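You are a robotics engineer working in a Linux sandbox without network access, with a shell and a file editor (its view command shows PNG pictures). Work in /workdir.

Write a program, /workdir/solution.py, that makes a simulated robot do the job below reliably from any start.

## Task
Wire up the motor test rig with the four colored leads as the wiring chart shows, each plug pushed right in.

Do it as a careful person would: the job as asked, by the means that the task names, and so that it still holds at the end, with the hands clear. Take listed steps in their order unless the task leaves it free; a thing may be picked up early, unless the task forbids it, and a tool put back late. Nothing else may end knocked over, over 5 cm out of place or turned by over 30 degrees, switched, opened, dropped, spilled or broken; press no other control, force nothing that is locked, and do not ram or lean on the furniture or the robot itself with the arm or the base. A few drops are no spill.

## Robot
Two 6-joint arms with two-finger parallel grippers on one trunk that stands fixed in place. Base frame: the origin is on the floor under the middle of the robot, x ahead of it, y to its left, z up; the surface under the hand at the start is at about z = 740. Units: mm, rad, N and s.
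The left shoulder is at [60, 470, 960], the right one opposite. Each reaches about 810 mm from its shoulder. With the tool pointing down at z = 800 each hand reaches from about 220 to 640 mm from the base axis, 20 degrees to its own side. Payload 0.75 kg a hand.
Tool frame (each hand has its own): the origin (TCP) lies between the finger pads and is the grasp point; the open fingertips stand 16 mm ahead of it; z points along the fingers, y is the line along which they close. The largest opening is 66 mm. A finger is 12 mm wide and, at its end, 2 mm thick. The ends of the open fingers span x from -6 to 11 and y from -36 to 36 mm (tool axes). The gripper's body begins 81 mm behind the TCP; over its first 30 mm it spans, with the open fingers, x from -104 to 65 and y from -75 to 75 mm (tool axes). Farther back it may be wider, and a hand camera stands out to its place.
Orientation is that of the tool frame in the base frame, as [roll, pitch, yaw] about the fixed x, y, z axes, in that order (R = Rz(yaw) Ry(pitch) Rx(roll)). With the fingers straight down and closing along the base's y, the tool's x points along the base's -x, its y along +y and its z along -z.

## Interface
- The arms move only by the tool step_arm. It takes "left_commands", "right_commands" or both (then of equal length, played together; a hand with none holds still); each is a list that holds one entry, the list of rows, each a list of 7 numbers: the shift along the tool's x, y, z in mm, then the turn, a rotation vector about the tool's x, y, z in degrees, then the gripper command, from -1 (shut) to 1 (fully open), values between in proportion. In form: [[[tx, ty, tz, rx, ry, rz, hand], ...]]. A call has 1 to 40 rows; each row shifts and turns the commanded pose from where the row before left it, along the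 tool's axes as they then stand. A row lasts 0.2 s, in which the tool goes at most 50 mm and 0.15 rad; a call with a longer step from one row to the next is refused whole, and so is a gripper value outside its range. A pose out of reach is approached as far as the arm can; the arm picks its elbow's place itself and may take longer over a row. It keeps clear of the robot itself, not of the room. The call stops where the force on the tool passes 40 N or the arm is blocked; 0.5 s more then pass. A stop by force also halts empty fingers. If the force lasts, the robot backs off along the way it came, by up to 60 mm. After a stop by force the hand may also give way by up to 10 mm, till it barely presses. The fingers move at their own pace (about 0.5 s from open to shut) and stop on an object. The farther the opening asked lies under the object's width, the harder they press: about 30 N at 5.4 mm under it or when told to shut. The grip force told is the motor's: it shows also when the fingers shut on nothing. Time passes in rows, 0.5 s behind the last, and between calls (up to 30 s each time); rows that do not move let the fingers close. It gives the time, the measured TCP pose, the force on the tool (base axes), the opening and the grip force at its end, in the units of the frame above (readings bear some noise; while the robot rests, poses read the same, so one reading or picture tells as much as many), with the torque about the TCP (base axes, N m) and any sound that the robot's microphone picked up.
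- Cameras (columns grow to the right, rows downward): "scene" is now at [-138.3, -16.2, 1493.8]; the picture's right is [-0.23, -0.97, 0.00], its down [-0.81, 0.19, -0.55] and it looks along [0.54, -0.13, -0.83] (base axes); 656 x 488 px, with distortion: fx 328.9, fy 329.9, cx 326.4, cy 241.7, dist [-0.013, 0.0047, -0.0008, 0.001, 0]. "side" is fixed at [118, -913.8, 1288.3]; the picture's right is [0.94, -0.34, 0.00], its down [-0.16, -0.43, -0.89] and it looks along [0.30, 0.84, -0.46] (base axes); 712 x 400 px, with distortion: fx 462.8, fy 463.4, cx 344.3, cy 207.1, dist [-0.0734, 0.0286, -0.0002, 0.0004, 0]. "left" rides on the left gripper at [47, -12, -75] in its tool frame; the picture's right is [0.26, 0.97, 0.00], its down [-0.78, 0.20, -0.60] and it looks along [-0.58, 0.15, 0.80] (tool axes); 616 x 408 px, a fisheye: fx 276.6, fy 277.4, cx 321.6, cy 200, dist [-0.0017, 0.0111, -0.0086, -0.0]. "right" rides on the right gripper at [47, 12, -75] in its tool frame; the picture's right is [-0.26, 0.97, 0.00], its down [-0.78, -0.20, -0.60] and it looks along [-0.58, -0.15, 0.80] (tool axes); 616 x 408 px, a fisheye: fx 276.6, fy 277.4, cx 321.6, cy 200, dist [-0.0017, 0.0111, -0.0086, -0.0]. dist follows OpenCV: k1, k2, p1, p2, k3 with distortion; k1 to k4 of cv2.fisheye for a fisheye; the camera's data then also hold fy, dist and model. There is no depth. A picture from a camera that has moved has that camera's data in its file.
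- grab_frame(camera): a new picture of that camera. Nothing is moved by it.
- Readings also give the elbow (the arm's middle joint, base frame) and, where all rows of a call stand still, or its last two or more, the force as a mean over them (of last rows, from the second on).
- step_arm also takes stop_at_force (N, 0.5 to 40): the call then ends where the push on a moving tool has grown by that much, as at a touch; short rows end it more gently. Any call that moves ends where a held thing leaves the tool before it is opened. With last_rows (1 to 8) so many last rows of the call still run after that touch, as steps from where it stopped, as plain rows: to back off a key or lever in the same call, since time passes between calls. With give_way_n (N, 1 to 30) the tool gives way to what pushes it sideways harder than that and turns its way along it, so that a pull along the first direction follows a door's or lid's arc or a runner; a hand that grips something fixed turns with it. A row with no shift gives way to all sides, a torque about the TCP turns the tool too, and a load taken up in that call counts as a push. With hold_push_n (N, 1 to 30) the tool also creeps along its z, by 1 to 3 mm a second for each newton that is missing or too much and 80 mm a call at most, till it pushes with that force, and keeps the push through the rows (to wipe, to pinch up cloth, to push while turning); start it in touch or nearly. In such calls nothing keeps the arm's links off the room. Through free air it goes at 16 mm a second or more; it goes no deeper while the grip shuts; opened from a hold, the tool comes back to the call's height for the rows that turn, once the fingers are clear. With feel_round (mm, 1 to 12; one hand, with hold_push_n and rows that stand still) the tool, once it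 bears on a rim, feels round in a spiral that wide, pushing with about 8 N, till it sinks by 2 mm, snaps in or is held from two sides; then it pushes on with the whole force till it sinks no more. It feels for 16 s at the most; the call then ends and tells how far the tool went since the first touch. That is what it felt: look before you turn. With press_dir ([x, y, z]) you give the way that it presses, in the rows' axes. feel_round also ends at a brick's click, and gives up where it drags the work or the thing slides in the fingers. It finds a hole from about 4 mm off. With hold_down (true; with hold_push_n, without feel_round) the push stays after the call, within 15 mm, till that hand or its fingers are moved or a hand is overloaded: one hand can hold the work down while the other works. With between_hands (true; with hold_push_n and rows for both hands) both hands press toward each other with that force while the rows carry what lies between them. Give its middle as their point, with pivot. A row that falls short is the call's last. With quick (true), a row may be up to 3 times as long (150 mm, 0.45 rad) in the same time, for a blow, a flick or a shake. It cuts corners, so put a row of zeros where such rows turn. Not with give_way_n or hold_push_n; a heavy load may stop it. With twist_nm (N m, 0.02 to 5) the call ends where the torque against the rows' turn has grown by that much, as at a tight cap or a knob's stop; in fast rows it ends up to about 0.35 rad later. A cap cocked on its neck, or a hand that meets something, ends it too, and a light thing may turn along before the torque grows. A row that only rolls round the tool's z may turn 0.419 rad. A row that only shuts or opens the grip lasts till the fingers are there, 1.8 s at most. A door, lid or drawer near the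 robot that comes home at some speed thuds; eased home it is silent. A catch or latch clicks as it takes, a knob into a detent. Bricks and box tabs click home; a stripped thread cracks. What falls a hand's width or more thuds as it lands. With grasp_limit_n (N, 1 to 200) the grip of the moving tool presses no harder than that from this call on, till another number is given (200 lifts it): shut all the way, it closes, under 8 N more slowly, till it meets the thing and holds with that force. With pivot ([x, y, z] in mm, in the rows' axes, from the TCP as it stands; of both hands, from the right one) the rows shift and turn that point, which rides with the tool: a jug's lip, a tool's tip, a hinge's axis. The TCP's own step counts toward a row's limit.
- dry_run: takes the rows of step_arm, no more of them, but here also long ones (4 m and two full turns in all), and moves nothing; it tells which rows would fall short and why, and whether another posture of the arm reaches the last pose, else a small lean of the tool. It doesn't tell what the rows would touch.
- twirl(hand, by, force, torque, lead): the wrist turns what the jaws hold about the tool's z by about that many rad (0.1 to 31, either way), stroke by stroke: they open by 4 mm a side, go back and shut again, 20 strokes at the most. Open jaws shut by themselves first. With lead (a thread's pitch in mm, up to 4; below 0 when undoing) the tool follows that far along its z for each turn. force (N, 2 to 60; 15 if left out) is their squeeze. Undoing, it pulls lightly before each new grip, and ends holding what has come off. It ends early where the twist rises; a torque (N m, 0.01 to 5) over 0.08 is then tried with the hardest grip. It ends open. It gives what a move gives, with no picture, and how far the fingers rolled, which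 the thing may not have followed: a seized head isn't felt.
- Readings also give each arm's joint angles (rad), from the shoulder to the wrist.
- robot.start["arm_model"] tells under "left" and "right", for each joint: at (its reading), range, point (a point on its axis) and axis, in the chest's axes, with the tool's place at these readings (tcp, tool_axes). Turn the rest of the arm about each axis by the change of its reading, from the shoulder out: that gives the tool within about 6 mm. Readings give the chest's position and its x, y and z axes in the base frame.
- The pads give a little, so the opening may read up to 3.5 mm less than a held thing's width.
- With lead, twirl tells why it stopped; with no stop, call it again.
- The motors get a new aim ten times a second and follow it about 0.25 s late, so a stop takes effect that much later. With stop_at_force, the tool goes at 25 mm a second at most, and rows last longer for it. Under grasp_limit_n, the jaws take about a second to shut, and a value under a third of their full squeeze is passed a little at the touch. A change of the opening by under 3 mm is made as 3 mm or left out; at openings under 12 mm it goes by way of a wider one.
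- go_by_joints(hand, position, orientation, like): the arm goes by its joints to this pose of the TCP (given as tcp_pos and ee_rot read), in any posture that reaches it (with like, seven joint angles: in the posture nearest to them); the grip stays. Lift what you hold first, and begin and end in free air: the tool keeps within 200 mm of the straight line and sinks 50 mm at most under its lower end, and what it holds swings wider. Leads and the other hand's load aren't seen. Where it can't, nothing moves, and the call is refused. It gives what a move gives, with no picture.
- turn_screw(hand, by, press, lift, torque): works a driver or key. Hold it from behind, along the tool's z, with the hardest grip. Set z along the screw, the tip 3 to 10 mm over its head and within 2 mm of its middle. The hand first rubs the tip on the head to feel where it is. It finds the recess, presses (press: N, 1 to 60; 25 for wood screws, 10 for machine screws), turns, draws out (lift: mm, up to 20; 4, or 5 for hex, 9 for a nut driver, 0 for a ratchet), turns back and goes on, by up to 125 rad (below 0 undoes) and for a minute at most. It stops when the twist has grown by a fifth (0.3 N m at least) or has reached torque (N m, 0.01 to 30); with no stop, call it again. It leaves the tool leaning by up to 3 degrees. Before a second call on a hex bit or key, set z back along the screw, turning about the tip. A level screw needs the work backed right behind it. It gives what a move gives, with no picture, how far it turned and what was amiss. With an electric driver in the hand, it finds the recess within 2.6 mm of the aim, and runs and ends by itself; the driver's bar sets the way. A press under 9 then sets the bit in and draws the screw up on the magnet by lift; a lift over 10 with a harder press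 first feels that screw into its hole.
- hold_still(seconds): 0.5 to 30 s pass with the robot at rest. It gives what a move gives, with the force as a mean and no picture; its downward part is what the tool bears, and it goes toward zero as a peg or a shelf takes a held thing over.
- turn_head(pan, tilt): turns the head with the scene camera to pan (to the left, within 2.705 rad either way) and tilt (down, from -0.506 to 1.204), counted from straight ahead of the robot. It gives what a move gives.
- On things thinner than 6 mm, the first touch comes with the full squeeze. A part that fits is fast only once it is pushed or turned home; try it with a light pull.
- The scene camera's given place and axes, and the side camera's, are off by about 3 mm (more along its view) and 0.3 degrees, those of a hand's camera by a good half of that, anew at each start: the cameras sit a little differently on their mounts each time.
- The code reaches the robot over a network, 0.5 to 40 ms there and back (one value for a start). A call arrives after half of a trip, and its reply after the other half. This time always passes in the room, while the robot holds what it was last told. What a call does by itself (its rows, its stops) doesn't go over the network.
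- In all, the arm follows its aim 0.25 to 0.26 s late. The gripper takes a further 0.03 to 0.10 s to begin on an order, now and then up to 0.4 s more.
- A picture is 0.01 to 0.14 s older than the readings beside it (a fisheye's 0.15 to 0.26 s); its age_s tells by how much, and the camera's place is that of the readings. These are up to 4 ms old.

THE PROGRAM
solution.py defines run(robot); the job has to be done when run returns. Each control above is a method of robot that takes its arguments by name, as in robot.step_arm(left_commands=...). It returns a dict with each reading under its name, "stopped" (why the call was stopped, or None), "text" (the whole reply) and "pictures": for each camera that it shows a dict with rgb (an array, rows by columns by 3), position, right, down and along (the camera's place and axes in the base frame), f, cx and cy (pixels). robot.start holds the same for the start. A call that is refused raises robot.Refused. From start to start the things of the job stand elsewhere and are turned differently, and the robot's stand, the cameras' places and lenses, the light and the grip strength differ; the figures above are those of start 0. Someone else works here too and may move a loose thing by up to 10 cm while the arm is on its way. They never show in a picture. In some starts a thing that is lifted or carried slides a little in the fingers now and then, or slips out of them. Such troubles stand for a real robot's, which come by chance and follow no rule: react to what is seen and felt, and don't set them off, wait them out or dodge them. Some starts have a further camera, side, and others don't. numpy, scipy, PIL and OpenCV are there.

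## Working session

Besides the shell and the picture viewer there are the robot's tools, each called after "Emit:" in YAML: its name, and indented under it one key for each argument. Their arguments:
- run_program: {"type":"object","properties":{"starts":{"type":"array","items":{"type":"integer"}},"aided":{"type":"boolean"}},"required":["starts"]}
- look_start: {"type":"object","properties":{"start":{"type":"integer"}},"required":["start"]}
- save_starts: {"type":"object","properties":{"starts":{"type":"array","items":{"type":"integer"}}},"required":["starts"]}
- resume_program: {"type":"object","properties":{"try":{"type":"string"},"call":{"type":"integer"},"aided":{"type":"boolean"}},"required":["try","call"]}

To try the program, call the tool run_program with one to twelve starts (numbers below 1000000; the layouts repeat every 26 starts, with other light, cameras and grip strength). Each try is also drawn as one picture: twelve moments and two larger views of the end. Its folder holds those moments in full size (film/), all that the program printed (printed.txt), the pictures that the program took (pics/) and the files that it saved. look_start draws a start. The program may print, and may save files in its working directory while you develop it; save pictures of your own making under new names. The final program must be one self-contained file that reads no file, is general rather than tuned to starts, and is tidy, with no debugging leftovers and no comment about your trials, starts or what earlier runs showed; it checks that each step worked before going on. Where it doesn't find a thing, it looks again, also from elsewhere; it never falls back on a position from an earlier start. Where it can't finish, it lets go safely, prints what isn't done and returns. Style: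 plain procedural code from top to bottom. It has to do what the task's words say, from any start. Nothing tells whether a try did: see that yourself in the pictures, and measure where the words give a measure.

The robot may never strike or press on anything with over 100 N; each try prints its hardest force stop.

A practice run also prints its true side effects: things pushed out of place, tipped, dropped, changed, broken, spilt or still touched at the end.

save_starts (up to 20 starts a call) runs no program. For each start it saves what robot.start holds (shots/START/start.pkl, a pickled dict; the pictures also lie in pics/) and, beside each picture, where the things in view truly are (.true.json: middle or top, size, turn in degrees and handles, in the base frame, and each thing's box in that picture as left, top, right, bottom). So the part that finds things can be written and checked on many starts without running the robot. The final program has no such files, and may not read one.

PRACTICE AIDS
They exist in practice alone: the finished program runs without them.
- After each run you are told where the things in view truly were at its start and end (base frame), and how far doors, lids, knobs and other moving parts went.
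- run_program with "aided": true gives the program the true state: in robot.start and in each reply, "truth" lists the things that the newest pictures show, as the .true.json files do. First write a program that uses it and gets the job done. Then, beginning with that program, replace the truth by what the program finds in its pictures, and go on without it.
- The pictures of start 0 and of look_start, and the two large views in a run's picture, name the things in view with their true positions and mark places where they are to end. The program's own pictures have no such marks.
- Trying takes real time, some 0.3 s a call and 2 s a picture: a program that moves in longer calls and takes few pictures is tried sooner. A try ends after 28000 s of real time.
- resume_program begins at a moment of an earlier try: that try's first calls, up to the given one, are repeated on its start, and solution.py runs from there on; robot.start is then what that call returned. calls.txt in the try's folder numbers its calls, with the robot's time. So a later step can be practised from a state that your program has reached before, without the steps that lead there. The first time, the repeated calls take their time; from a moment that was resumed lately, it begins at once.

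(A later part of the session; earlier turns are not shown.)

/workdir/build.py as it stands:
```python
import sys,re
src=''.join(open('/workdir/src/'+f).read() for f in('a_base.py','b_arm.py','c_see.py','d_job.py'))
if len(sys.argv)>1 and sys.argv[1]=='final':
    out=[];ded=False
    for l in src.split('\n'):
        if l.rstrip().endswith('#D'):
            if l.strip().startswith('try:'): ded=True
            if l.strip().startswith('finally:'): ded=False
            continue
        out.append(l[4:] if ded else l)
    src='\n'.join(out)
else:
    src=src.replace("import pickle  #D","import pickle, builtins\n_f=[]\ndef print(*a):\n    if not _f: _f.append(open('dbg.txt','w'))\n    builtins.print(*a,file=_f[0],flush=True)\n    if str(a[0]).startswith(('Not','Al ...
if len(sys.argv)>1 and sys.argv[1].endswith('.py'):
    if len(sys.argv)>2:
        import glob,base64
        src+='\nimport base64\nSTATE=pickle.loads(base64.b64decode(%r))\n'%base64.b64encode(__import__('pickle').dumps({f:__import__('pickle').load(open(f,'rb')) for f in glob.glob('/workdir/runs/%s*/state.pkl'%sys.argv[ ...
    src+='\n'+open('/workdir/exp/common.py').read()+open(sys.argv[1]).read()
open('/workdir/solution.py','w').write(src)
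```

View /workdir/v/a.png

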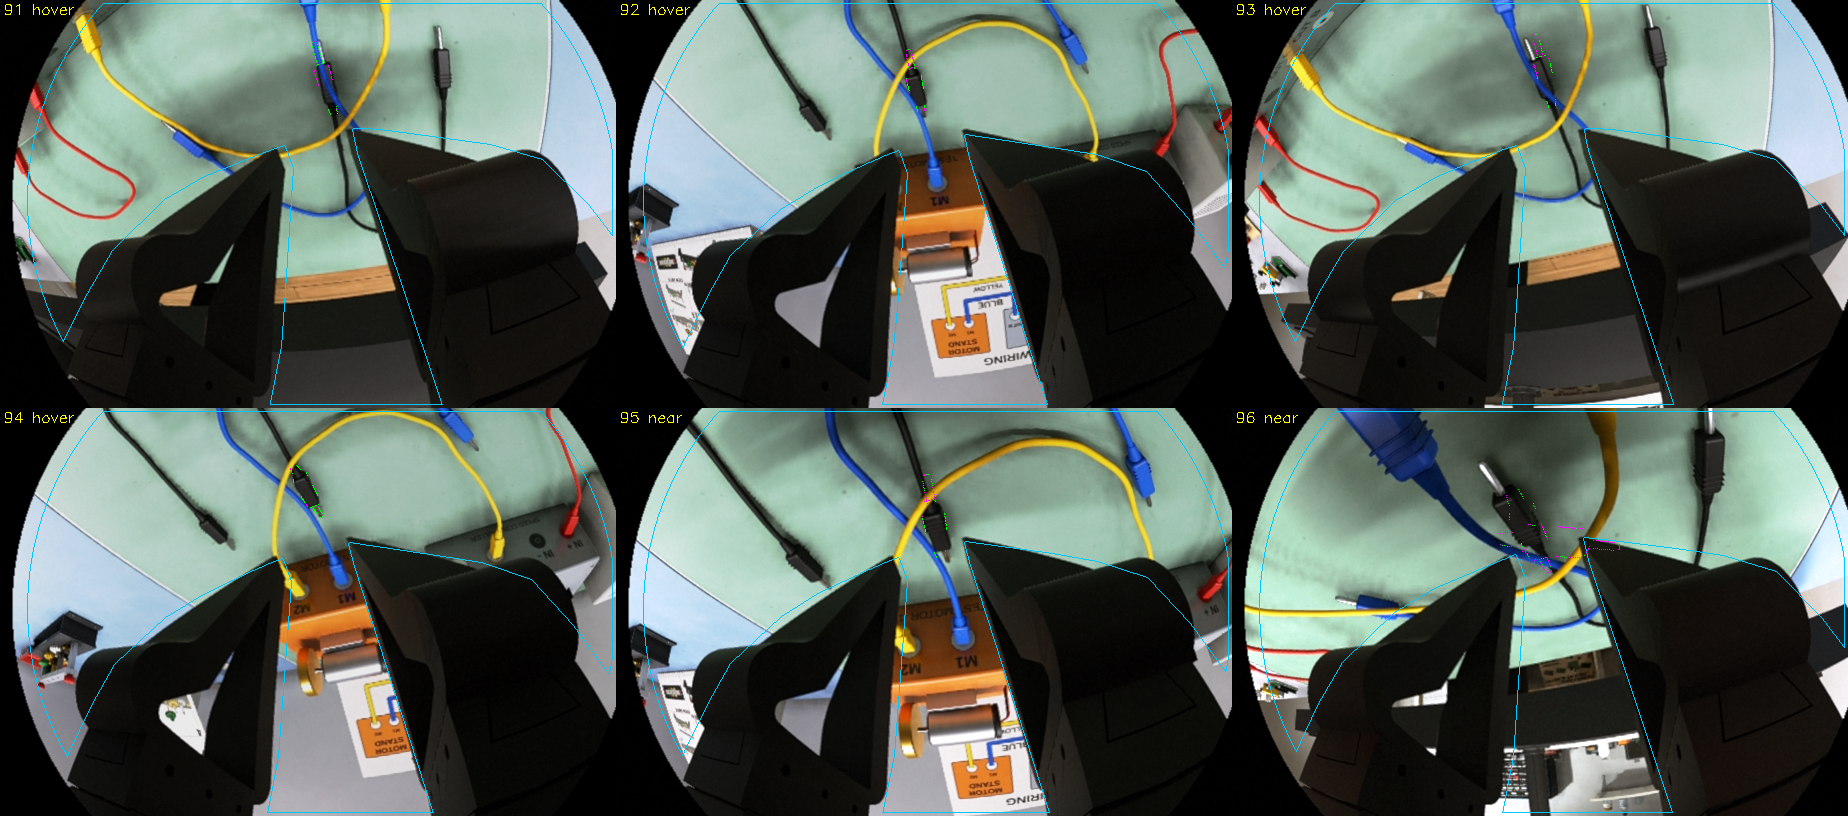

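```bash
cd /workdir && wc -l src/*.py build.py && cat src/a_base.py
```

```text
  137 src/a_base.py
  198 src/b_arm.py
  393 src/c_see.py
  436 src/d_job.py
   19 build.py
 1183 total
"""Wires up the motor test rig as its wiring chart shows.

The head camera reads the chart and finds the three boxes and the loose plugs. Each plug is
taken by the hand that reaches it, or laid down for the other hand, aimed at its socket with
the hand's camera and pushed straight in till it snaps. Units: mm, rad and N.
"""
import itertools
from types import SimpleNamespace
import pickle  #D

import cv2
import numpy as np
from scipy.ndimage import gaussian_filter1d
from scipy.spatial.distance import cdist
from scipy.spatial.transform import Rotation
np.set_printoptions(precision=1, suppress=True, linewidth=200)  #D

TABLE = 740.0
UP = np.array([0, 0, 1.0])
HANDS = {'left': 1, 'right': -1}

# Weights of red, green and blue under which a thing is brighter than what surrounds it.
BRIGHT = np.array([0.3, 0.5, 0.2])
PALE = np.array([0, 0.5, 0.5])
TINT = {'red': np.array([0.7, -0.7, 0]), 'blue': np.array([-0.6, 0, 0.6]),
        'yellow': np.array([0.6, 0, -0.6]), 'black': -BRIGHT}

# A box's frame lies at the foot of the middle of its face: x into the box, y left, z up.
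# The sockets are listed from left to right, as on the chart: y, radius and tint of the disc.
BOXES = {
    'supply': dict(half=65, foot=-0.5, top=108.8, height=112,
                   sockets={'-': (22, 9.9, -BRIGHT), '+': (-22, 9.45, TINT['red'])}),
    'controller': dict(half=100, foot=1.0, top=82.2, height=98,
                       sockets={'IN+': (72, 9.45, TINT['red']), 'IN-': (28, 9.9, -BRIGHT),
                                'OUT A': (-28, 9.3, BRIGHT), 'OUT B': (-72, 9.3, BRIGHT)}),
    'motor': dict(half=65, foot=2.6, top=70.6, height=132,
                  sockets={'M1': (22, 9.4, PALE), 'M2': (-22, 9.4, PALE)}),
}
BOX_DEPTH = 130
SOCKET_HEIGHT = 40.0
SOCKETS = [(box, label) for box in BOXES for label in BOXES[box]['sockets']]

# A plug's frame lies in the middle of its square body, with x along the pin.
PLUG_HALF = 5.5
PLUG_FRONT = 15.0
PIN = 18.0
PIN_TIP = np.array([PLUG_FRONT + PIN, 0, -0.8])

JOINT_STIFFNESS = np.array([148, 230, 350, 65, 200, 10.0])   # N m per rad
OPEN = 26.0      # opening of the fingers around a plug
HELD = 10.0      # opening read with a plug between the fingers
HOVER = 115.0    # distance from which a plug is first looked at
OVER_SOCKET = np.array([-50, 0, 125.0])   # place of the hand from which it sees a box's face


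# ---------------------------------------------------------------- geometry

def rot(vector):
    return Rotation.from_rotvec(vector).as_matrix()


def rot_y(angle):
    c, s = np.cos(angle), np.sin(angle)
    return np.array([[c, 0, s], [0, 1, 0], [-s, 0, c]])


def rot_z(angle):
    c, s = np.cos(angle), np.sin(angle)
    return np.array([[c, -s, 0], [s, c, 0], [0, 0, 1]])


def rotvec(R):
    return Rotation.from_matrix(R).as_rotvec()


def heading_of(R):
    return np.arctan2(R[1, 0], R[0, 0])


def wrap(angle):
    return (angle + np.pi) % (2 * np.pi) - np.pi


def unit(v):
    return v / (np.linalg.norm(v, axis=-1, keepdims=True) + 1e-9)


def ramp(value, low, high):
    return np.clip((value - low) / (high - low), 0, 1)


def grid(xs, ys, zs):
    return np.array(list(itertools.product(xs, ys, zs)), float)


def tool_axes(heading, tilt, roll=0.0):
    """Fingers down, then tilted forward, rolled about the forward line and turned to heading."""
    c, s = np.cos(roll), np.sin(roll)
    return rot_z(heading) @ np.array([[1, 0, 0], [0, c, -s], [0, s, c]]) @ rot_y(np.pi - tilt)


def tool_angles(R):
    heading, roll, pitch = Rotation.from_matrix(R @ rot_y(np.pi)).as_euler('ZXY')
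    return np.array([heading, -pitch, roll])


def socket_offset(socket):
    return np.array([0, BOXES[socket[0]]['sockets'][socket[1]][0], SOCKET_HEIGHT])


def socket_pose(rig, socket):
    p, R = rig.boxes[socket[0]]
    return p + R @ socket_offset(socket), R


def finger_points(opening, side):
    """Points on the outline of one finger, in the tool's frame."""
    points = []
    for up in np.linspace(0, 96, 9):
        wide = min(5 + 0.38 * up, 27)
        inner, outer = opening / 2 + 0.11 * up, opening / 2 + min(2 + 0.5 * up, 30)
        points += [grid([2.5 - wide, 2.5, 2.5 + wide], [side * inner], [17 - up]),
                   grid([2.5 - 0.7 * wide, 2.5, 2.5 + 0.7 * wide], [side * outer], [17 - up])]
    return np.vstack(points)


HAND_POINTS = np.vstack([
    finger_points(OPEN, 1), finger_points(OPEN, -1),
    grid([-30, 30], np.linspace(-75, 75, 9), [-81]),
    grid(np.linspace(-115, -40, 5), [-22, 0, 22], [-85]),
    grid([45, 65], [-22, 0, 22], [-65])])
WRIST_POINTS = np.vstack([
    grid([-30, 30], np.linspace(-75, 75, 7), [-110]),
    grid(np.linspace(-115, -40, 4), [-22, 22], [-140]),
    grid([-30, 30], [-30, 30], [-140, -170, -200, -230])])
HAND_AND_PLUG_POINTS = np.vstack([HAND_POINTS, grid([-34, -20, 25], [0], [12, 34])])
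```

```bash
cd /workdir && cat src/b_arm.py
```

```text
# ---------------------------------------------------------------- the arms

def make_arm(start, hand):
    model = start['arm_model'][hand]
    points = np.array(model['point'] + [model['tcp']]) @ np.array(start['chest axes'])
    shoulder, elbow, wrist, tcp = points[[1, 3, 5, 7]] + start['chest position']
    return SimpleNamespace(
        shoulder=shoulder, links=np.linalg.norm([elbow - shoulder, wrist - elbow, tcp - wrist], axis=1),
        # By how much each joint's command leads it once it moves backward or forward.
        lead=np.array([[-3, -24, -9, -5, -5, -6], [3, 14, 6, 5, 5, 6]]) * 1e-3,
        command=None, grip=1.0, parked=False)


def joints_for(arm, p, R):
    """Waist, shoulder, elbow, forearm roll, wrist pitch and wrist roll for a pose of the tool."""
    upper, fore, tool = arm.links
    w = p - tool * R[:, 2] - arm.shoulder
    waist = np.arctan2(w[1], w[0])
    elbow = np.arccos(np.clip((w @ w - upper ** 2 - fore ** 2) / (2 * upper * fore), -1, 1))
    shoulder = (np.arctan2(np.hypot(w[0], w[1]), w[2])
                - np.arctan2(fore * np.sin(elbow), upper + fore * np.cos(elbow)))
    M = (rot_z(waist) @ rot_y(shoulder + elbow)).T @ R
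    return np.array([waist, shoulder, elbow, np.arctan2(M[1, 2], M[0, 2]),
                     np.arccos(np.clip(M[2, 2], -1, 1)), np.arctan2(M[2, 1], -M[2, 0])])


def pose_for(arm, q):
    upper = rot_z(q[0]) @ rot_y(q[1])
    fore = upper @ rot_y(q[2])
    tool = fore @ rot_z(q[3]) @ rot_y(q[4]) @ rot_z(q[5])
    return arm.shoulder + arm.links @ np.array([upper[:, 2], fore[:, 2], tool[:, 2]]), tool


def pressing(arm, p, R, force):
    """The command with which the tool, held at this pose, presses with about this force."""
    q = joints_for(arm, p, R)
    torque = np.array([pose_for(arm, q + d)[0] - pose_for(arm, q)[0] for d in 1e-5 * np.eye(6)]) @ force * 100
    spring = torque / JOINT_STIFFNESS
    return pose_for(arm, q + spring + np.clip(np.mean(arm.lead, 0) + spring, *arm.lead))


def leeway(arm, p, R):
    """How far a pose is from the arm's limits and its singular postures; below 0 it won't do."""
    q = joints_for(arm, p, R)
    reach = np.linalg.norm(p - arm.links[2] * R[:, 2] - arm.shoulder)
    return min((arm.links[0] + arm.links[1] - 14 - reach) / 100, (reach - 190) / 100,
               q[4] - 0.2, 2.0 - q[4], 1.6 - abs(q[3]), 2.9 - abs(q[5]))


def clearance(rig, p, R, points=HAND_POINTS):
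    """Distance from the hand to the boxes, the supply's knob and the plugs that are in."""
    blocks = [(name, (0, -b['half'], -50), (BOX_DEPTH, b['half'], b['height']))
              for name, b in BOXES.items()]
    blocks.append(('supply', (-12, -52, 80), (0, -28, 104)))
    blocks += [(s[0], socket_offset(s) - (45, 6, 6), socket_offset(s) + (0, 6, 6)) for s in rig.filled]
    placed = points @ R.T + p
    local = {name: (placed - at) @ axes for name, (at, axes) in rig.boxes.items()}
    least = np.inf
    for name, low, high in blocks:
        out = np.maximum(low - local[name], local[name] - high)
        inside = np.minimum(out.max(1), 0)
        least = min(least, (np.linalg.norm(np.maximum(out, 0), axis=1) + inside).min())
    return least


def body_of(arm, p, R):
    """Points on the hand, the wrist and the forearm for a pose of the tool."""
    q = joints_for(arm, p, R)
    fore = rot_z(q[0]) @ rot_y(q[1] + q[2])
    forearm = grid([-25, 25], [-25, 25], np.linspace(0, -arm.links[1], 8)) @ fore.T - arm.links[2] * R[:, 2]
    return p + np.vstack([np.vstack([HAND_POINTS, WRIST_POINTS]) @ R.T, forearm])


def measured(bot, hand):
    return (np.array(bot.reply[hand + '_tcp_pos'], float),
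            Rotation.from_euler('xyz', bot.reply[hand + '_ee_rot']).as_matrix())


def force_on(bot, hand):
    return np.array(bot.reply.get(hand + '_mean force', bot.reply[hand + '_contact_force']))


def holds_plug(bot, hand):
    return bot.arms[hand].grip < -0.9 and bot.reply[hand + '_opening'] > HELD - 3


def note(bot, reply):
    bot.reply = reply
    bot.snaps += 'snap' in reply['text']


def send(bot, hand, poses, still=0, step=35.0, **options):
    """Commands the tool through the poses, then rests; False if the robot stopped on the way."""
    arm = bot.arms[hand]
    arm.parked = False
    track = [arm.command]
    for p, R in poses:
        p0, R0 = track[-1]
        turn = rotvec(R0.T @ R)
        n = int(np.ceil(max(np.linalg.norm(p - p0) / step, np.linalg.norm(turn) / 0.13, 0.5)))
        track += [(p0 + (p - p0) * i / n, R0 @ rot(turn * i / n)) for i in range(1, n + 1)]
    track += [track[-1]] * still
    for first in range(0, len(track) - 1, 40):
        part = track[first:first + 41]
        rows = [np.r_[(p - p0) @ R0, np.degrees(rotvec(R0.T @ R)), arm.grip].tolist()
                for (p0, R0), (p, R) in zip(part, part[1:])]
        note(bot, bot.robot.step_arm(**{hand + '_commands': [rows]}, **options))
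        arm.command = part[-1]
        extra = [l for l in bot.reply['text'].split('\n') if not l.startswith(('left', 'right', 'chest', 'head ', 't:', 'stops so'))]  #D
        if extra: print('   !', hand, round(bot.reply['t']), [e[:200] for e in extra])  #D
        if bot.reply['stopped']:
            arm.command = measured(bot, hand)
            return False
    return True


def set_fingers(bot, hand, opening):
    bot.arms[hand].grip = opening / 33 - 1
    return send(bot, hand, [], still=4)


def nudge(bot, hand, p, R, free=True, still=0):
    """A short, exact move: each joint's command leads by what the joint's friction takes."""
    arm = bot.arms[hand]
    now, goal = joints_for(arm, *measured(bot, hand)), joints_for(arm, p, R)
    way = wrap(goal - now)
    lead = np.clip(wrap(joints_for(arm, *arm.command) - now), *arm.lead)
    aim = goal + np.where(way > 0.001, arm.lead[1], np.where(way < -0.001, arm.lead[0], lead))
    done = send(bot, hand, [pose_for(arm, aim)], still, step=20)
    if done and free:
        lead = wrap(aim - joints_for(arm, *measured(bot, hand)))
        for j in np.flatnonzero(np.abs(way) > 0.002):
            edge = int(way[j] > 0)
            gain = 0.6 if j in (1, 2) else 0.3
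            arm.lead[edge, j] += gain * np.clip(lead[j] - arm.lead[edge, j], -0.012, 0.012)
        arm.lead[1] = np.maximum(arm.lead[1], arm.lead[0])
    return done


def settle(bot, hand, p, R, within=1.5, tries=3):
    for _ in range(tries):
        if not nudge(bot, hand, p, R):
            return False
        if np.linalg.norm(measured(bot, hand)[0] - p) < within:
            break
    return True


def path_through(stations):
    """Close-set poses through stations given as x, y, z, heading, tilt and roll."""
    poses = []
    for a, b in zip(stations, stations[1:]):
        n = int(np.ceil(max(np.linalg.norm((b - a)[:3]) / 32, np.linalg.norm((b - a)[3:]) / 0.11) - 0.01))
        poses += [(s[:3], tool_axes(*s[3:])) for s in np.linspace(a, b, n + 1)[1:]]
    return poses


def travel(bot, rig, hand, p, R):
    """Goes to a pose in free air by the lowest way that keeps off the boxes and the arm's limits."""
    arm = bot.arms[hand]
    points = HAND_AND_PLUG_POINTS if holds_plug(bot, hand) else HAND_POINTS

    def station(p, R):
        angles, waist = tool_angles(R), joints_for(arm, p, R)[0]
        return np.r_[p, waist + wrap(angles[0] - waist), angles[1:]]

    def margin(p, R):
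        return min(leeway(arm, p, R) + 0.05, (clearance(rig, p, R, points) - 18) / 100)

    begin, end = station(*arm.command), station(p, R)
    enough = min(0, margin(*arm.command), margin(p, R)) - 0.01
    best = None
    for height, tilt in itertools.product((85, 130, 185, 240), (None, 0.15, 0.0, 0.4)):
        over = np.array([begin, end])
        over[:, 2] = np.maximum(over[:, 2], TABLE + height)
        middle = [] if tilt is None else [np.r_[np.mean(over, 0)[:4], tilt, 0]]
        poses = path_through([begin, over[0], *middle, over[1], end]) or [(p, R)]
        worst = min(margin(*pose) for pose in poses)
        if best is None or worst > best[0]:
            best = worst, poses
        if worst >= enough:
            break
    if best[0] < enough or height > 130 or tilt is not None: print('   path', hand, round(best[0], 2), round(enough, 2), height, tilt)  #D
    return send(bot, hand, best[1])


def park(bot, rig, hand):
    """Takes the hand out of the head camera's view and out of the other hand's way."""
    arm = bot.arms[hand]
    if arm.parked:
        return
    pose = np.array([290, 430 * HANDS[hand], 1000.0]), tool_axes(0, 0.1)
    if rig.boxes:
        arm.parked = travel(bot, rig, hand, *pose)
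    else:
        arm.parked = send(bot, hand, [pose], step=45)
```

```bash
cd /workdir && cat src/c_see.py
```

```text
# ---------------------------------------------------------------- pictures

def look(bot, camera):
    """A picture taken at rest, with the camera's pose and the part that no finger hides."""
    note(bot, bot.robot.hold_still(seconds=0.5))
    picture = bot.robot.grab_frame(camera=camera)['pictures'][camera]
    bot.log.append(dict(camera=camera, picture=picture, reply={k: v for k, v in bot.reply.items() if k not in ('pictures', 'text')}, tag=bot.tag))  #D
    return make_view(bot, camera, picture)


def make_view(bot, camera, picture):
    u, _, v = np.linalg.svd(np.array([picture['right'], picture['down'], picture['along']]).T)
    view = dict(picture, R=u @ v, p=np.array(picture['position'], float),
                image=picture['rgb'].astype(np.float32))
    view['clear'] = np.pad(np.ones(np.array(view['image'].shape[:2]) - 6, np.float32), 3)
    if camera in HANDS:
        rows, columns = np.indices(view['clear'].shape)
        view['clear'][np.hypot(columns - view['cx'], rows - view['cy']) > 295] = 0
        view['tool'] = measured(bot, camera)
        for side in (1, -1):
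            hide(view, finger_points(bot.reply[camera + '_opening'], side))
    return view


def hide(view, points):
    """Leaves out of a hand camera's picture what a thing hides; its points are in the tool's frame."""
    p, R = view['tool']
    outline = cv2.convexHull(np.round(project(view, points @ R.T + p)).astype(np.int32))
    cv2.fillConvexPoly(view['clear'], outline, 0)


def project(view, points):
    x, y, z = np.moveaxis((points - view['p']) @ view['R'], -1, 0)
    k = view['dist']
    if view['model'] == 'fisheye':
        r = np.hypot(x, y) + 1e-9
        angle = np.arctan2(r, z)
        t = np.minimum(angle * angle, 2)
        scale = angle * (1 + t * (k[0] + t * (k[1] + t * (k[2] + t * k[3])))) / r
        u, v = x * scale, y * scale
    else:
        a, b = x / z, y / z
        r = a * a + b * b
        scale = 1 + r * (k[0] + r * (k[1] + r * k[4]))
        u = a * scale + 2 * k[2] * a * b + k[3] * (r + 2 * a * a)
        v = b * scale + k[2] * (r + 2 * b * b) + 2 * k[3] * a * b
    return np.stack([view['f'] * u + view['cx'], view['fy'] * v + view['cy']], -1)


def sample(image, pixels, mode=cv2.INTER_LINEAR):
    pixels = pixels.astype(np.float32)
    return cv2.remap(image, pixels[..., 0], pixels[..., 1], mode, borderMode=cv2.BORDER_REPLICATE)


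# An outline is an array with a row for each point on it: the point, the edge's direction,
# the outward direction and the tint of the inside.

def line(a, b, outward, tint, step=4.0):
    a, b = np.array(a, float), np.array(b, float)
    n = int(np.linalg.norm(b - a) / step) + 1
    return np.hstack([np.linspace(a, b, n), np.tile(np.r_[unit(b - a), outward, tint], (n, 1))])


def ring(middle, radius, tint, n):
    angle = np.arange(n) * 2 * np.pi / n
    outward = np.stack([0 * angle, np.cos(angle), np.sin(angle)], 1)
    return np.hstack([middle + radius * outward, np.cross([1, 0, 0], outward), outward,
                      np.tile(tint, (n, 1))])


def outline_pixels(view, outline, p, R):
    points = outline[:, :3] @ R.T + p
    pixels = project(view, points)
    along = unit(project(view, points + outline[:, 3:6] @ R.T) - pixels)
    normal = np.stack([-along[:, 1], along[:, 0]], 1)
    outward = project(view, points + outline[:, 6:9] @ R.T) - pixels
    return pixels, normal * np.sign(np.sum(normal * outward, 1))[:, None]


def best_shift(view, outline, p, R, shifts, blur, soft, masked=True):
    """The shift with which the outline meets the picture's edges best: score and new place."""
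    if blur not in view:
        image = cv2.GaussianBlur(view['image'], (0, 0), blur)
        view[blur] = [cv2.Sobel(image, -1, dx, 1 - dx, scale=blur / 8) for dx in (1, 0)]
    normal = outline_pixels(view, outline, p, R)[1]
    pixels = project(view, (outline[:, :3] @ R.T + p)[:, None] + shifts)
    a, b = (np.einsum('ijk,ik->ij', sample(slope, pixels), outline[:, 9:]) for slope in view[blur])
    match = -(a * normal[:, :1] + b * normal[:, 1:]) / np.sqrt(a * a + b * b + soft ** 2)
    scores = np.mean(match * sample(view['clear'], pixels) if masked else match, 0)
    return scores.max(), p + shifts[np.argmax(scores)]


def edge_offsets(view, outline, pixels, normal, reach):
    """For each point of the outline, the way to the nearest strong edge and a weight for it."""
    way = np.arange(-reach - 3, reach + 3.01, 0.25)
    strip = sample(view['image'], pixels[:, None] + way[:, None] * normal[:, None], cv2.INTER_CUBIC)
    profile = np.einsum('ijk,ik->ij', strip, outline[:, 9:])
    fall, way = -4 * gaussian_filter1d(profile, 3, axis=1, order=1)[:, 12:-12], way[12:-12]
    rows, last = np.arange(len(fall)), len(way) - 1
    k = np.argmax(fall * np.exp(-0.5 * (way / reach) ** 2), 1)
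    for _ in range(4):
        k = np.clip(k, 1, last - 1)
        k = k + np.argmax([fall[rows, k + d] for d in (-1, 0, 1)], 0) - 1
    found = (k > 0) & (k < last)
    k = np.clip(k, 1, last - 1)
    a, b, c = (fall[rows, k + d] for d in (-1, 0, 1))
    peak = np.clip(0.5 * (a - c) / np.minimum(a - 2 * b + c, -1e-6), -1, 1)
    return way[k] + 0.25 * peak, found * ramp(b, 1, 3)


def fit_outline(view, outline, place, sigma, reaches, masked=True):
    """Moves an outline onto the picture's edges.

    place(x) gives the pose for the free values x, which are expected within sigma of zero.
    Returns the pose and the share of the visible outline that lies on an edge.
    """
    sigma = np.array(sigma, float)
    x = np.zeros(len(sigma))

    def miss(x):
        p, R = place(x)
        return np.sum((project(view, outline[:, :3] @ R.T + p) - goal) * normal, 1)

    for reach in reaches:
        pixels, normal = outline_pixels(view, outline, *place(x))
        offsets, weight = edge_offsets(view, outline, pixels, normal, reach)
        seen = sample(view['clear'], pixels[None])[0] if masked else np.ones(len(pixels))
        goal = pixels + offsets[:, None] * normal
        for _ in range(4):
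            r = miss(x)
            slopes = np.stack([(miss(x + d) - r) * 1e3 for d in np.diag(sigma * 1e-3)], 1)
            w = seen * weight / (1 + (4 * r / reach) ** 2) ** 2
            x -= sigma * np.linalg.solve(slopes.T @ (slopes * w[:, None]) + np.eye(len(x)),
                                         slopes.T @ (w * r) + x / sigma)
    view.setdefault('dbg', []).append(dict(u=pixels, w0=seen * weight, r=miss(x)))  #D
    return (*place(x), np.sum(seen * weight * (np.abs(miss(x)) < 1)) / max(seen.sum(), len(seen) / 3))


# ---------------------------------------------------------------- boxes and sockets

def box_outline(name, with_lid=False):
    box = BOXES[name]
    half, foot, top = box['half'] - 6, box['foot'], box['top']
    parts = [ring((0, y, SOCKET_HEIGHT), radius, tint, 24) for y, radius, tint in box['sockets'].values()]
    parts += [line((0, -half, foot), (0, half, foot), -UP, -np.array([0, 0.6, 0.4])),
              line((0, -half, top), (0, half, top), UP, -BRIGHT)]
    if name == 'supply':   # its display
        parts += [line((0, -10, 76.1), (0, 51, 76.1), -UP, -BRIGHT),
                  line((0, -10, 101.5), (0, 51, 101.5), UP, -BRIGHT),
                  line((0, 54.1, 80), (0, 54.1, 98), (0, 1, 0), -BRIGHT),
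                  line((0, -13.7, 80), (0, -13.7, 98), (0, -1, 0), -BRIGHT)]
    if with_lid:
        tint = np.array([0.5, 0, -0.5] if name == 'motor' else [0.4, -0.1, 0.5])
        parts += [line((6, side * box['half'], top), (BOX_DEPTH - 6, side * box['half'], top),
                       (0, side, 0), tint) for side in (1, -1)]
    return np.vstack(parts)


def box_from_above(view, name, known=None):
    """Finds a box in the head camera's picture, near its known pose or on the whole table."""
    outline = box_outline(name, with_lid=True)
    if known:
        middle, headings = known[0], [heading_of(known[1])]
        shifts = grid(range(-12, 13, 3), range(-12, 13, 3), [0])
    else:
        middle, headings = np.array([520, 0, TABLE]), np.radians(range(-50, 51, 10))
        shifts = grid(range(-180, 181, 4), range(-480, 481, 4), [0])
    found = [(*best_shift(view, outline[::3], middle, rot_z(a), shifts, 1.2, 4), a) for a in headings]
    _, p, heading = max(found, key=lambda f: f[0])
    return fit_outline(view, outline, lambda x: (p + [x[0], x[1], 0], rot_z(heading + x[2])),
                       [10, 10, 0.2], [4, 3, 2, 1.5, 1.5])


def box_from_hand(view, name, p, R):
    """Finds a box's face in a hand camera's picture, near the given pose."""
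    outline = box_outline(name)
    shifts = grid(range(-18, 19, 6), range(-24, 25, 2), range(-24, 25, 2)) @ R.T
    p = best_shift(view, outline, p, R, shifts, 2.0, 2)[1]
    middle = SOCKET_HEIGHT * UP

    def place(x):
        Q = rot(x[3:]) @ R
        return p + (R - Q) @ middle + x[:3], Q

    return fit_outline(view, outline, place, [15, 15, 15, 0.06, 0.06, 0.06], [8, 6, 4, 3, 2, 1.5, 1.5])


def socket_from_hand(view, socket, p, R, held, span):
    """Finds a socket beyond the held plug, within span of p; the box's edges tell its distance."""
    for xs, half in (((-PLUG_FRONT, PLUG_FRONT), PLUG_HALF), ((PLUG_FRONT, PLUG_FRONT + PIN - 1), 1.9)):
        hide(view, held[0] + grid(xs, (-half, half), (-half, half)) @ held[1].T)
    _, radius, tint = BOXES[socket[0]]['sockets'][socket[1]]
    disc = np.vstack([ring(np.zeros(3), radius, tint, 48), ring(np.zeros(3), 2.2, -BRIGHT, 20)])
    across = np.arange(-span, span + 0.1, 0.5)
    p = best_shift(view, disc, p, R, grid([0], across, across) @ R.T, 1.0, 4, masked=False)[1]
    top = BOXES[socket[0]]['top'] - SOCKET_HEIGHT
    face = box_outline(socket[0]) - np.r_[socket_offset(socket), np.zeros(9)]
    face = np.vstack([disc, face[np.linalg.norm(face[:, :3], axis=1) > 12], line((0, -12, top), (0, 12, top), UP, -BRIGHT, 1)])
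    sight = np.outer(np.arange(-1.5 * span, 1.5 * span + 0.1), unit(p - view['p']))
    p = best_shift(view, face, p, R, sight, 1.5, 3)[1]
    p, R, _ = fit_outline(view, face, lambda x: (p + x[:3], rot(x[3:]) @ R),
                          [4, 4, 4, 0.015, 0.015, 0.015], [5, 4, 3, 2, 1.5, 1.5])
    return p, R, fit_outline(view, disc, lambda x: (p + R[:, 1:] @ x, R), [0.1, 0.1], [1.5])[2]


# ---------------------------------------------------------------- plugs

def top_view(view, xs, ys, height):
    """The picture laid on a level plane: the places, their colours and which of them are seen."""
    places = np.stack(np.meshgrid(xs, ys, [height], indexing='ij'), -1)[:, :, 0]
    pixels = project(view, places)
    colours = sample(view['image'], pixels, cv2.INTER_CUBIC).clip(0, 255)
    return places, colours, sample(view['clear'], pixels) > 0.5


def off_boxes(rig, places, margin):
    free = np.ones(places.shape[:2], bool)
    for name, (p, R) in rig.boxes.items():
        local = (places - p) @ R
        free &= (local[..., 0] < -margin) | (np.abs(local[..., 1]) > BOXES[name]['half'] + margin)
    return free


def colour_maps(colours, seen, step):
    """How much each place looks like each colour of lead, and like the green mat."""
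    green = seen & (colours[..., 1] > 1.04 * colours[..., 0]) & (colours[..., 1] > 0.9 * colours[..., 2])
    green &= colours[..., 1] > 50
    mat = np.median(colours[green], 0) if green.sum() > 50 else np.array([130, 165, 140.0])
    r, g, b = np.moveaxis(np.log((colours + 10) / (mat + 10)), -1, 0).astype(np.float32)
    maps = {'red': ramp(r - np.maximum(g, b), 0.3, 1.0) * ramp(g - b, 0.5, 0.25),
            'yellow': ramp(g - b, 0.15, 0.65) * ramp(r - b, 0.3, 0.7),
            'blue': ramp(b - np.maximum(r, g), 0.15, 0.6) * ramp(b - r, 0.35, 0.8)}
    light = np.maximum(np.maximum(r, g), b)
    disc = cv2.getStructuringElement(cv2.MORPH_ELLIPSE, (int(22 / step) | 1,) * 2)
    dip = cv2.morphologyEx(light, cv2.MORPH_BLACKHAT, disc)
    coloured = np.max(list(maps.values()), 0)
    maps['black'] = ramp(dip, 0.2, 0.7) * ramp(light, -0.3, -0.6) * ramp(coloured, 0.6, 0.2)
    maps['mat'] = (np.hypot(r - g, b - g) < 0.1) & (light > -0.7)
    return {name: (m * seen).astype(np.float32) for name, m in maps.items()}


def plug_kernel(heading, step):
    """A filter for a plug's body with the cable behind it and nothing beside or before it."""
    x, y = np.meshgrid(*[np.arange(-int(44 / step), int(44 / step) + 1) * step] * 2, indexing='ij')
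    along = x * np.cos(heading) + y * np.sin(heading)
    aside = np.abs(y * np.cos(heading) - x * np.sin(heading))
    kernel = 0
    for weight, back, front, near, far in ((1, -14, 14, -9, 5.5), (-0.5, -22, 20, 9, 13), (-0.4, 19, 30, -9, 6),
                                           (0.3, -36, -17, -9, 2.5), (-0.2, -40, -22, 5, 9)):
        patch = (ramp(np.minimum(along - back, front - along), -step / 2, step / 2)
                 * ramp(np.minimum(aside - near, far - aside), -step / 2, step / 2))
        kernel = kernel + weight * patch / patch.sum()
    return kernel.astype(np.float32)


def plug_spots(places, likeness, step, count, penalty=0):
    """The best places for a plug in a colour map: score, place and heading."""
    headings = np.radians(range(-180, 180, 10))
    scores = np.array([cv2.filter2D(likeness, -1, plug_kernel(a, step), borderType=cv2.BORDER_CONSTANT)
                       for a in headings])
    best, spots = scores.max(0) - penalty, []
    for _ in range(count):
        i, j = np.unravel_index(np.argmax(best), best.shape)
        heading = headings[np.argmax(scores[:, i, j])]
        spots.append(SimpleNamespace(score=best[i, j], p=places[i, j], heading=heading))
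        local = (places - places[i, j]) @ rot_z(heading)
        best[(np.abs(local[..., 0] + 8) < 38) & (np.abs(local[..., 1]) < 10)] = -9
    return spots


def plug_outline(eye, colour, held=False, with_pin=True):
    """A plug's outline in its own frame, as seen from an eye above it."""
    tint, axes, rounding = TINT[colour], np.eye(3), 1.4
    core = np.array([PLUG_FRONT, 5.3, 5.3]) - rounding

    def edge(axis, signs, start, end):
        corner = core * signs
        out = unit(np.cross(axes[axis], eye - corner))
        out *= np.sign(out @ signs)
        middle = corner + rounding * out
        return line(middle + start * axes[axis], middle + end * axes[axis], out, tint, 0.9)

    near = 1 if eye[1] > 0 else -1
    low = -1 if abs(eye[1]) > PLUG_HALF else 1
    parts = [edge(0, (0, -near, 1), 1, 12.5), edge(0, (0, near, 1 if held else low), 1, 12.5),
             edge(1, (1, 0, -1 if eye[0] > PLUG_FRONT else 1), -3.3, 3.3)]
    if eye[0] < -PLUG_FRONT:
        parts += [edge(2, (-1, -near, 0), -1, 3), edge(0, (0, near, low), -13, -10)]
    if held:
        parts += [parts[2], edge(1, (-1, 0, -1), 2.5 * near, 3.9 * near)] * 2
    aside, ahead = unit(np.cross(axes[0], eye)), axes[0]
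    for out in (aside, -aside):
        parts.append(line(-20 * ahead + 3.3 * out, -25 * ahead + 2.6 * out, out, tint, 1))
    if with_pin:
        hidden = 4 * max(25 - eye[0], 1) / np.hypot(eye[1], eye[2])
        for out in (aside, -aside):
            parts.append(line(min(17 + hidden, 27) * ahead + 1.95 * out, 30 * ahead + 1.95 * out, out, -BRIGHT, 1))
        end = (PLUG_FRONT + PIN - 1.9) * ahead
        onward = unit(np.cross(aside, eye - end))
        onward *= np.sign(onward[0])
        for a in np.linspace(-0.7, 0.7, 7):
            out = onward * np.cos(a) + aside * np.sin(a)
            parts.append([np.r_[end + 1.9 * out, aside * np.cos(a) - onward * np.sin(a), out, -BRIGHT]])
    return np.vstack(parts)


def plug_on_table(view, colour, near, span):
    """Finds the loose plug of this colour that lies nearest to a place; None if there is none."""
    steps = np.arange(-span - 40, span + 40, 1.0)
    places, colours, seen = top_view(view, near[0] + steps, near[1] + steps, near[2])
    distance = np.linalg.norm(places - near, axis=-1)
    for spot in plug_spots(places, colour_maps(colours, seen, 1.0)[colour], 1.0, 2, 0.3 * distance / span):
        sight = (spot.p - view['p']) / (spot.p - view['p'])[2]
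        outline = plug_outline((view['p'] - spot.p) @ rot_z(spot.heading), colour)

        def place(x):
            return spot.p + [x[0], x[1], 0] + x[2] * sight, rot_z(spot.heading + x[3]) @ rot([x[4], x[5], 0])

        p, R, share = fit_outline(view, outline, place, [5, 5, 10, 0.2, 0.05, 0.03], [6, 4, 3, 2, 2, 1.5])
        print('   table %s %s %.0f score %.2f share %.2f' % (colour, p, np.degrees(heading_of(R)), spot.score, share))  #D
        if spot.score > 0.45 and share > 0.4:
            return SimpleNamespace(p=p, heading=heading_of(R))
    return None


def plug_in_hand(view, colour, held):
    """Measures the held plug's pose in the tool's frame anew, starting from the last one."""
    tcp, T = view['tool']
    last, found = tcp + T @ held[0], []
    for pitch in np.radians(range(-16, 17, 4)):
        R = T @ held[1] @ rot_y(pitch)
        outline = plug_outline((view['p'] - last) @ R, colour, held=True, with_pin=False)
        shifts = grid(np.arange(-7, 7.1, 0.5), np.arange(-2, 2.1, 0.5), [0]) @ R.T
        score, p = best_shift(view, outline, last, R, shifts, 1.0, 2, masked=False)
        found.append((score - 0.1 * abs(pitch), p, R, outline))
    _, p, R, outline = max(found, key=lambda f: f[0])
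    p, R, share = fit_outline(view, outline, lambda x: (p + T @ x[:3], R @ rot(x[3:])),
                              [2, 2, 2, 0.02, 0.06, 0.015], [9, 7, 5, 4, 3, 2], masked=False)
    return ((p - tcp) @ T, T.T @ R), share


def gap_at_socket(view, colour, p, R):
    """How far a plug stands out of the socket at p, and how well it is seen."""
    seat = p - PLUG_FRONT * R[:, 0]
    found = []
    for roll in np.radians(range(-30, 31, 15)):
        Q = R @ rot([roll, 0, 0])
        outline = plug_outline((view['p'] - seat) @ Q, colour, with_pin=False)
        shifts = grid(np.arange(-18, 3, 0.5), [-1, 0, 1], [0]) @ R.T
        found.append((*best_shift(view, outline, seat, Q, shifts, 1.2, 2), Q, outline))
    _, start, Q, outline = max(found, key=lambda f: f[0])
    middle, _, share = fit_outline(view, outline, lambda x: (start + R[:, :2] @ x[:2], Q @ rot([x[2], 0, x[3]])),
                                   [3, 1, 0.1, 0.03], [3, 2, 1.5])
    return (seat - middle) @ R[:, 0], share


# ---------------------------------------------------------------- the chart

def read_chart(view, rig):
    """The two sockets of each colour of lead, or None if the picture doesn't show them."""
    image = view['image']
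    behind = project(view, rig.boxes['controller'][0] + [BOX_DEPTH, 0, 130])
    r, g, b = np.moveaxis(np.log(image + 10), -1, 0)
    orange = ((r - b > 0.7) & (r - g > 0.25) & (g - b > 0.15)).astype(np.uint8)
    orange[int(behind[1]):] = 0
    orange = cv2.morphologyEx(cv2.morphologyEx(orange, cv2.MORPH_CLOSE, np.ones((3, 3))),
                              cv2.MORPH_OPEN, np.ones((5, 5)))
    blocks = [s for s in cv2.connectedComponentsWithStats(orange)[2][1:] if s[2] > 12 and s[3] > 10]
    for left, top, wide, high, _ in sorted(blocks, key=lambda s: abs(s[0] - behind[0])):
        # The wires drop from the terminals, which stand in a row left of the orange block's end.
        first = max(int(left - 3.3 * wide), 0)
        strip = np.log(image[top + int(0.65 * high):top + int(1.7 * high), first:left + wide] + 10)
        r, g, b = np.moveaxis(strip - np.percentile(strip, 70, axis=(0, 1)), -1, 0).astype(np.float32)
        likeness = {'red': r - g - np.abs(g - b), 'blue': b - r, 'yellow': np.minimum(r, g) - b,
                    'black': -np.maximum(np.maximum(r, g), b)}
        ends = []
        for colour, m in likeness.items():
            m = np.minimum(m, cv2.morphologyEx(m, cv2.MORPH_TOPHAT, np.ones((1, int(wide / 5) | 1))))
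            upright = cv2.erode(cv2.dilate(m, np.ones((1, 2))), np.ones((int(0.4 * high), 1)), borderValue=0).max(0)
            for _ in range(2):
                column = int(np.argmax(upright))
                ends.append((column, colour, upright[column]))
                upright[max(column - 3, 0):column + 4] = 0
        ends.sort()
        print('   chart', [(c, n, round(float(s), 2)) for c, n, s in ends])  #D
        wiring = {colour: [s for s, end in zip(SOCKETS, ends) if end[1] == colour] for colour in TINT}
        spacing = np.diff([end[0] for end in ends]) / wide
        in_pairs = np.all(np.abs(spacing[::2] - 0.32) < 0.13) and spacing[3] < min(spacing[1], spacing[5])
        if in_pairs and min(end[2] for end in ends) > 0.12 and all(a[0] != b[0] for a, b in wiring.values()):
            return wiring
    return None
```

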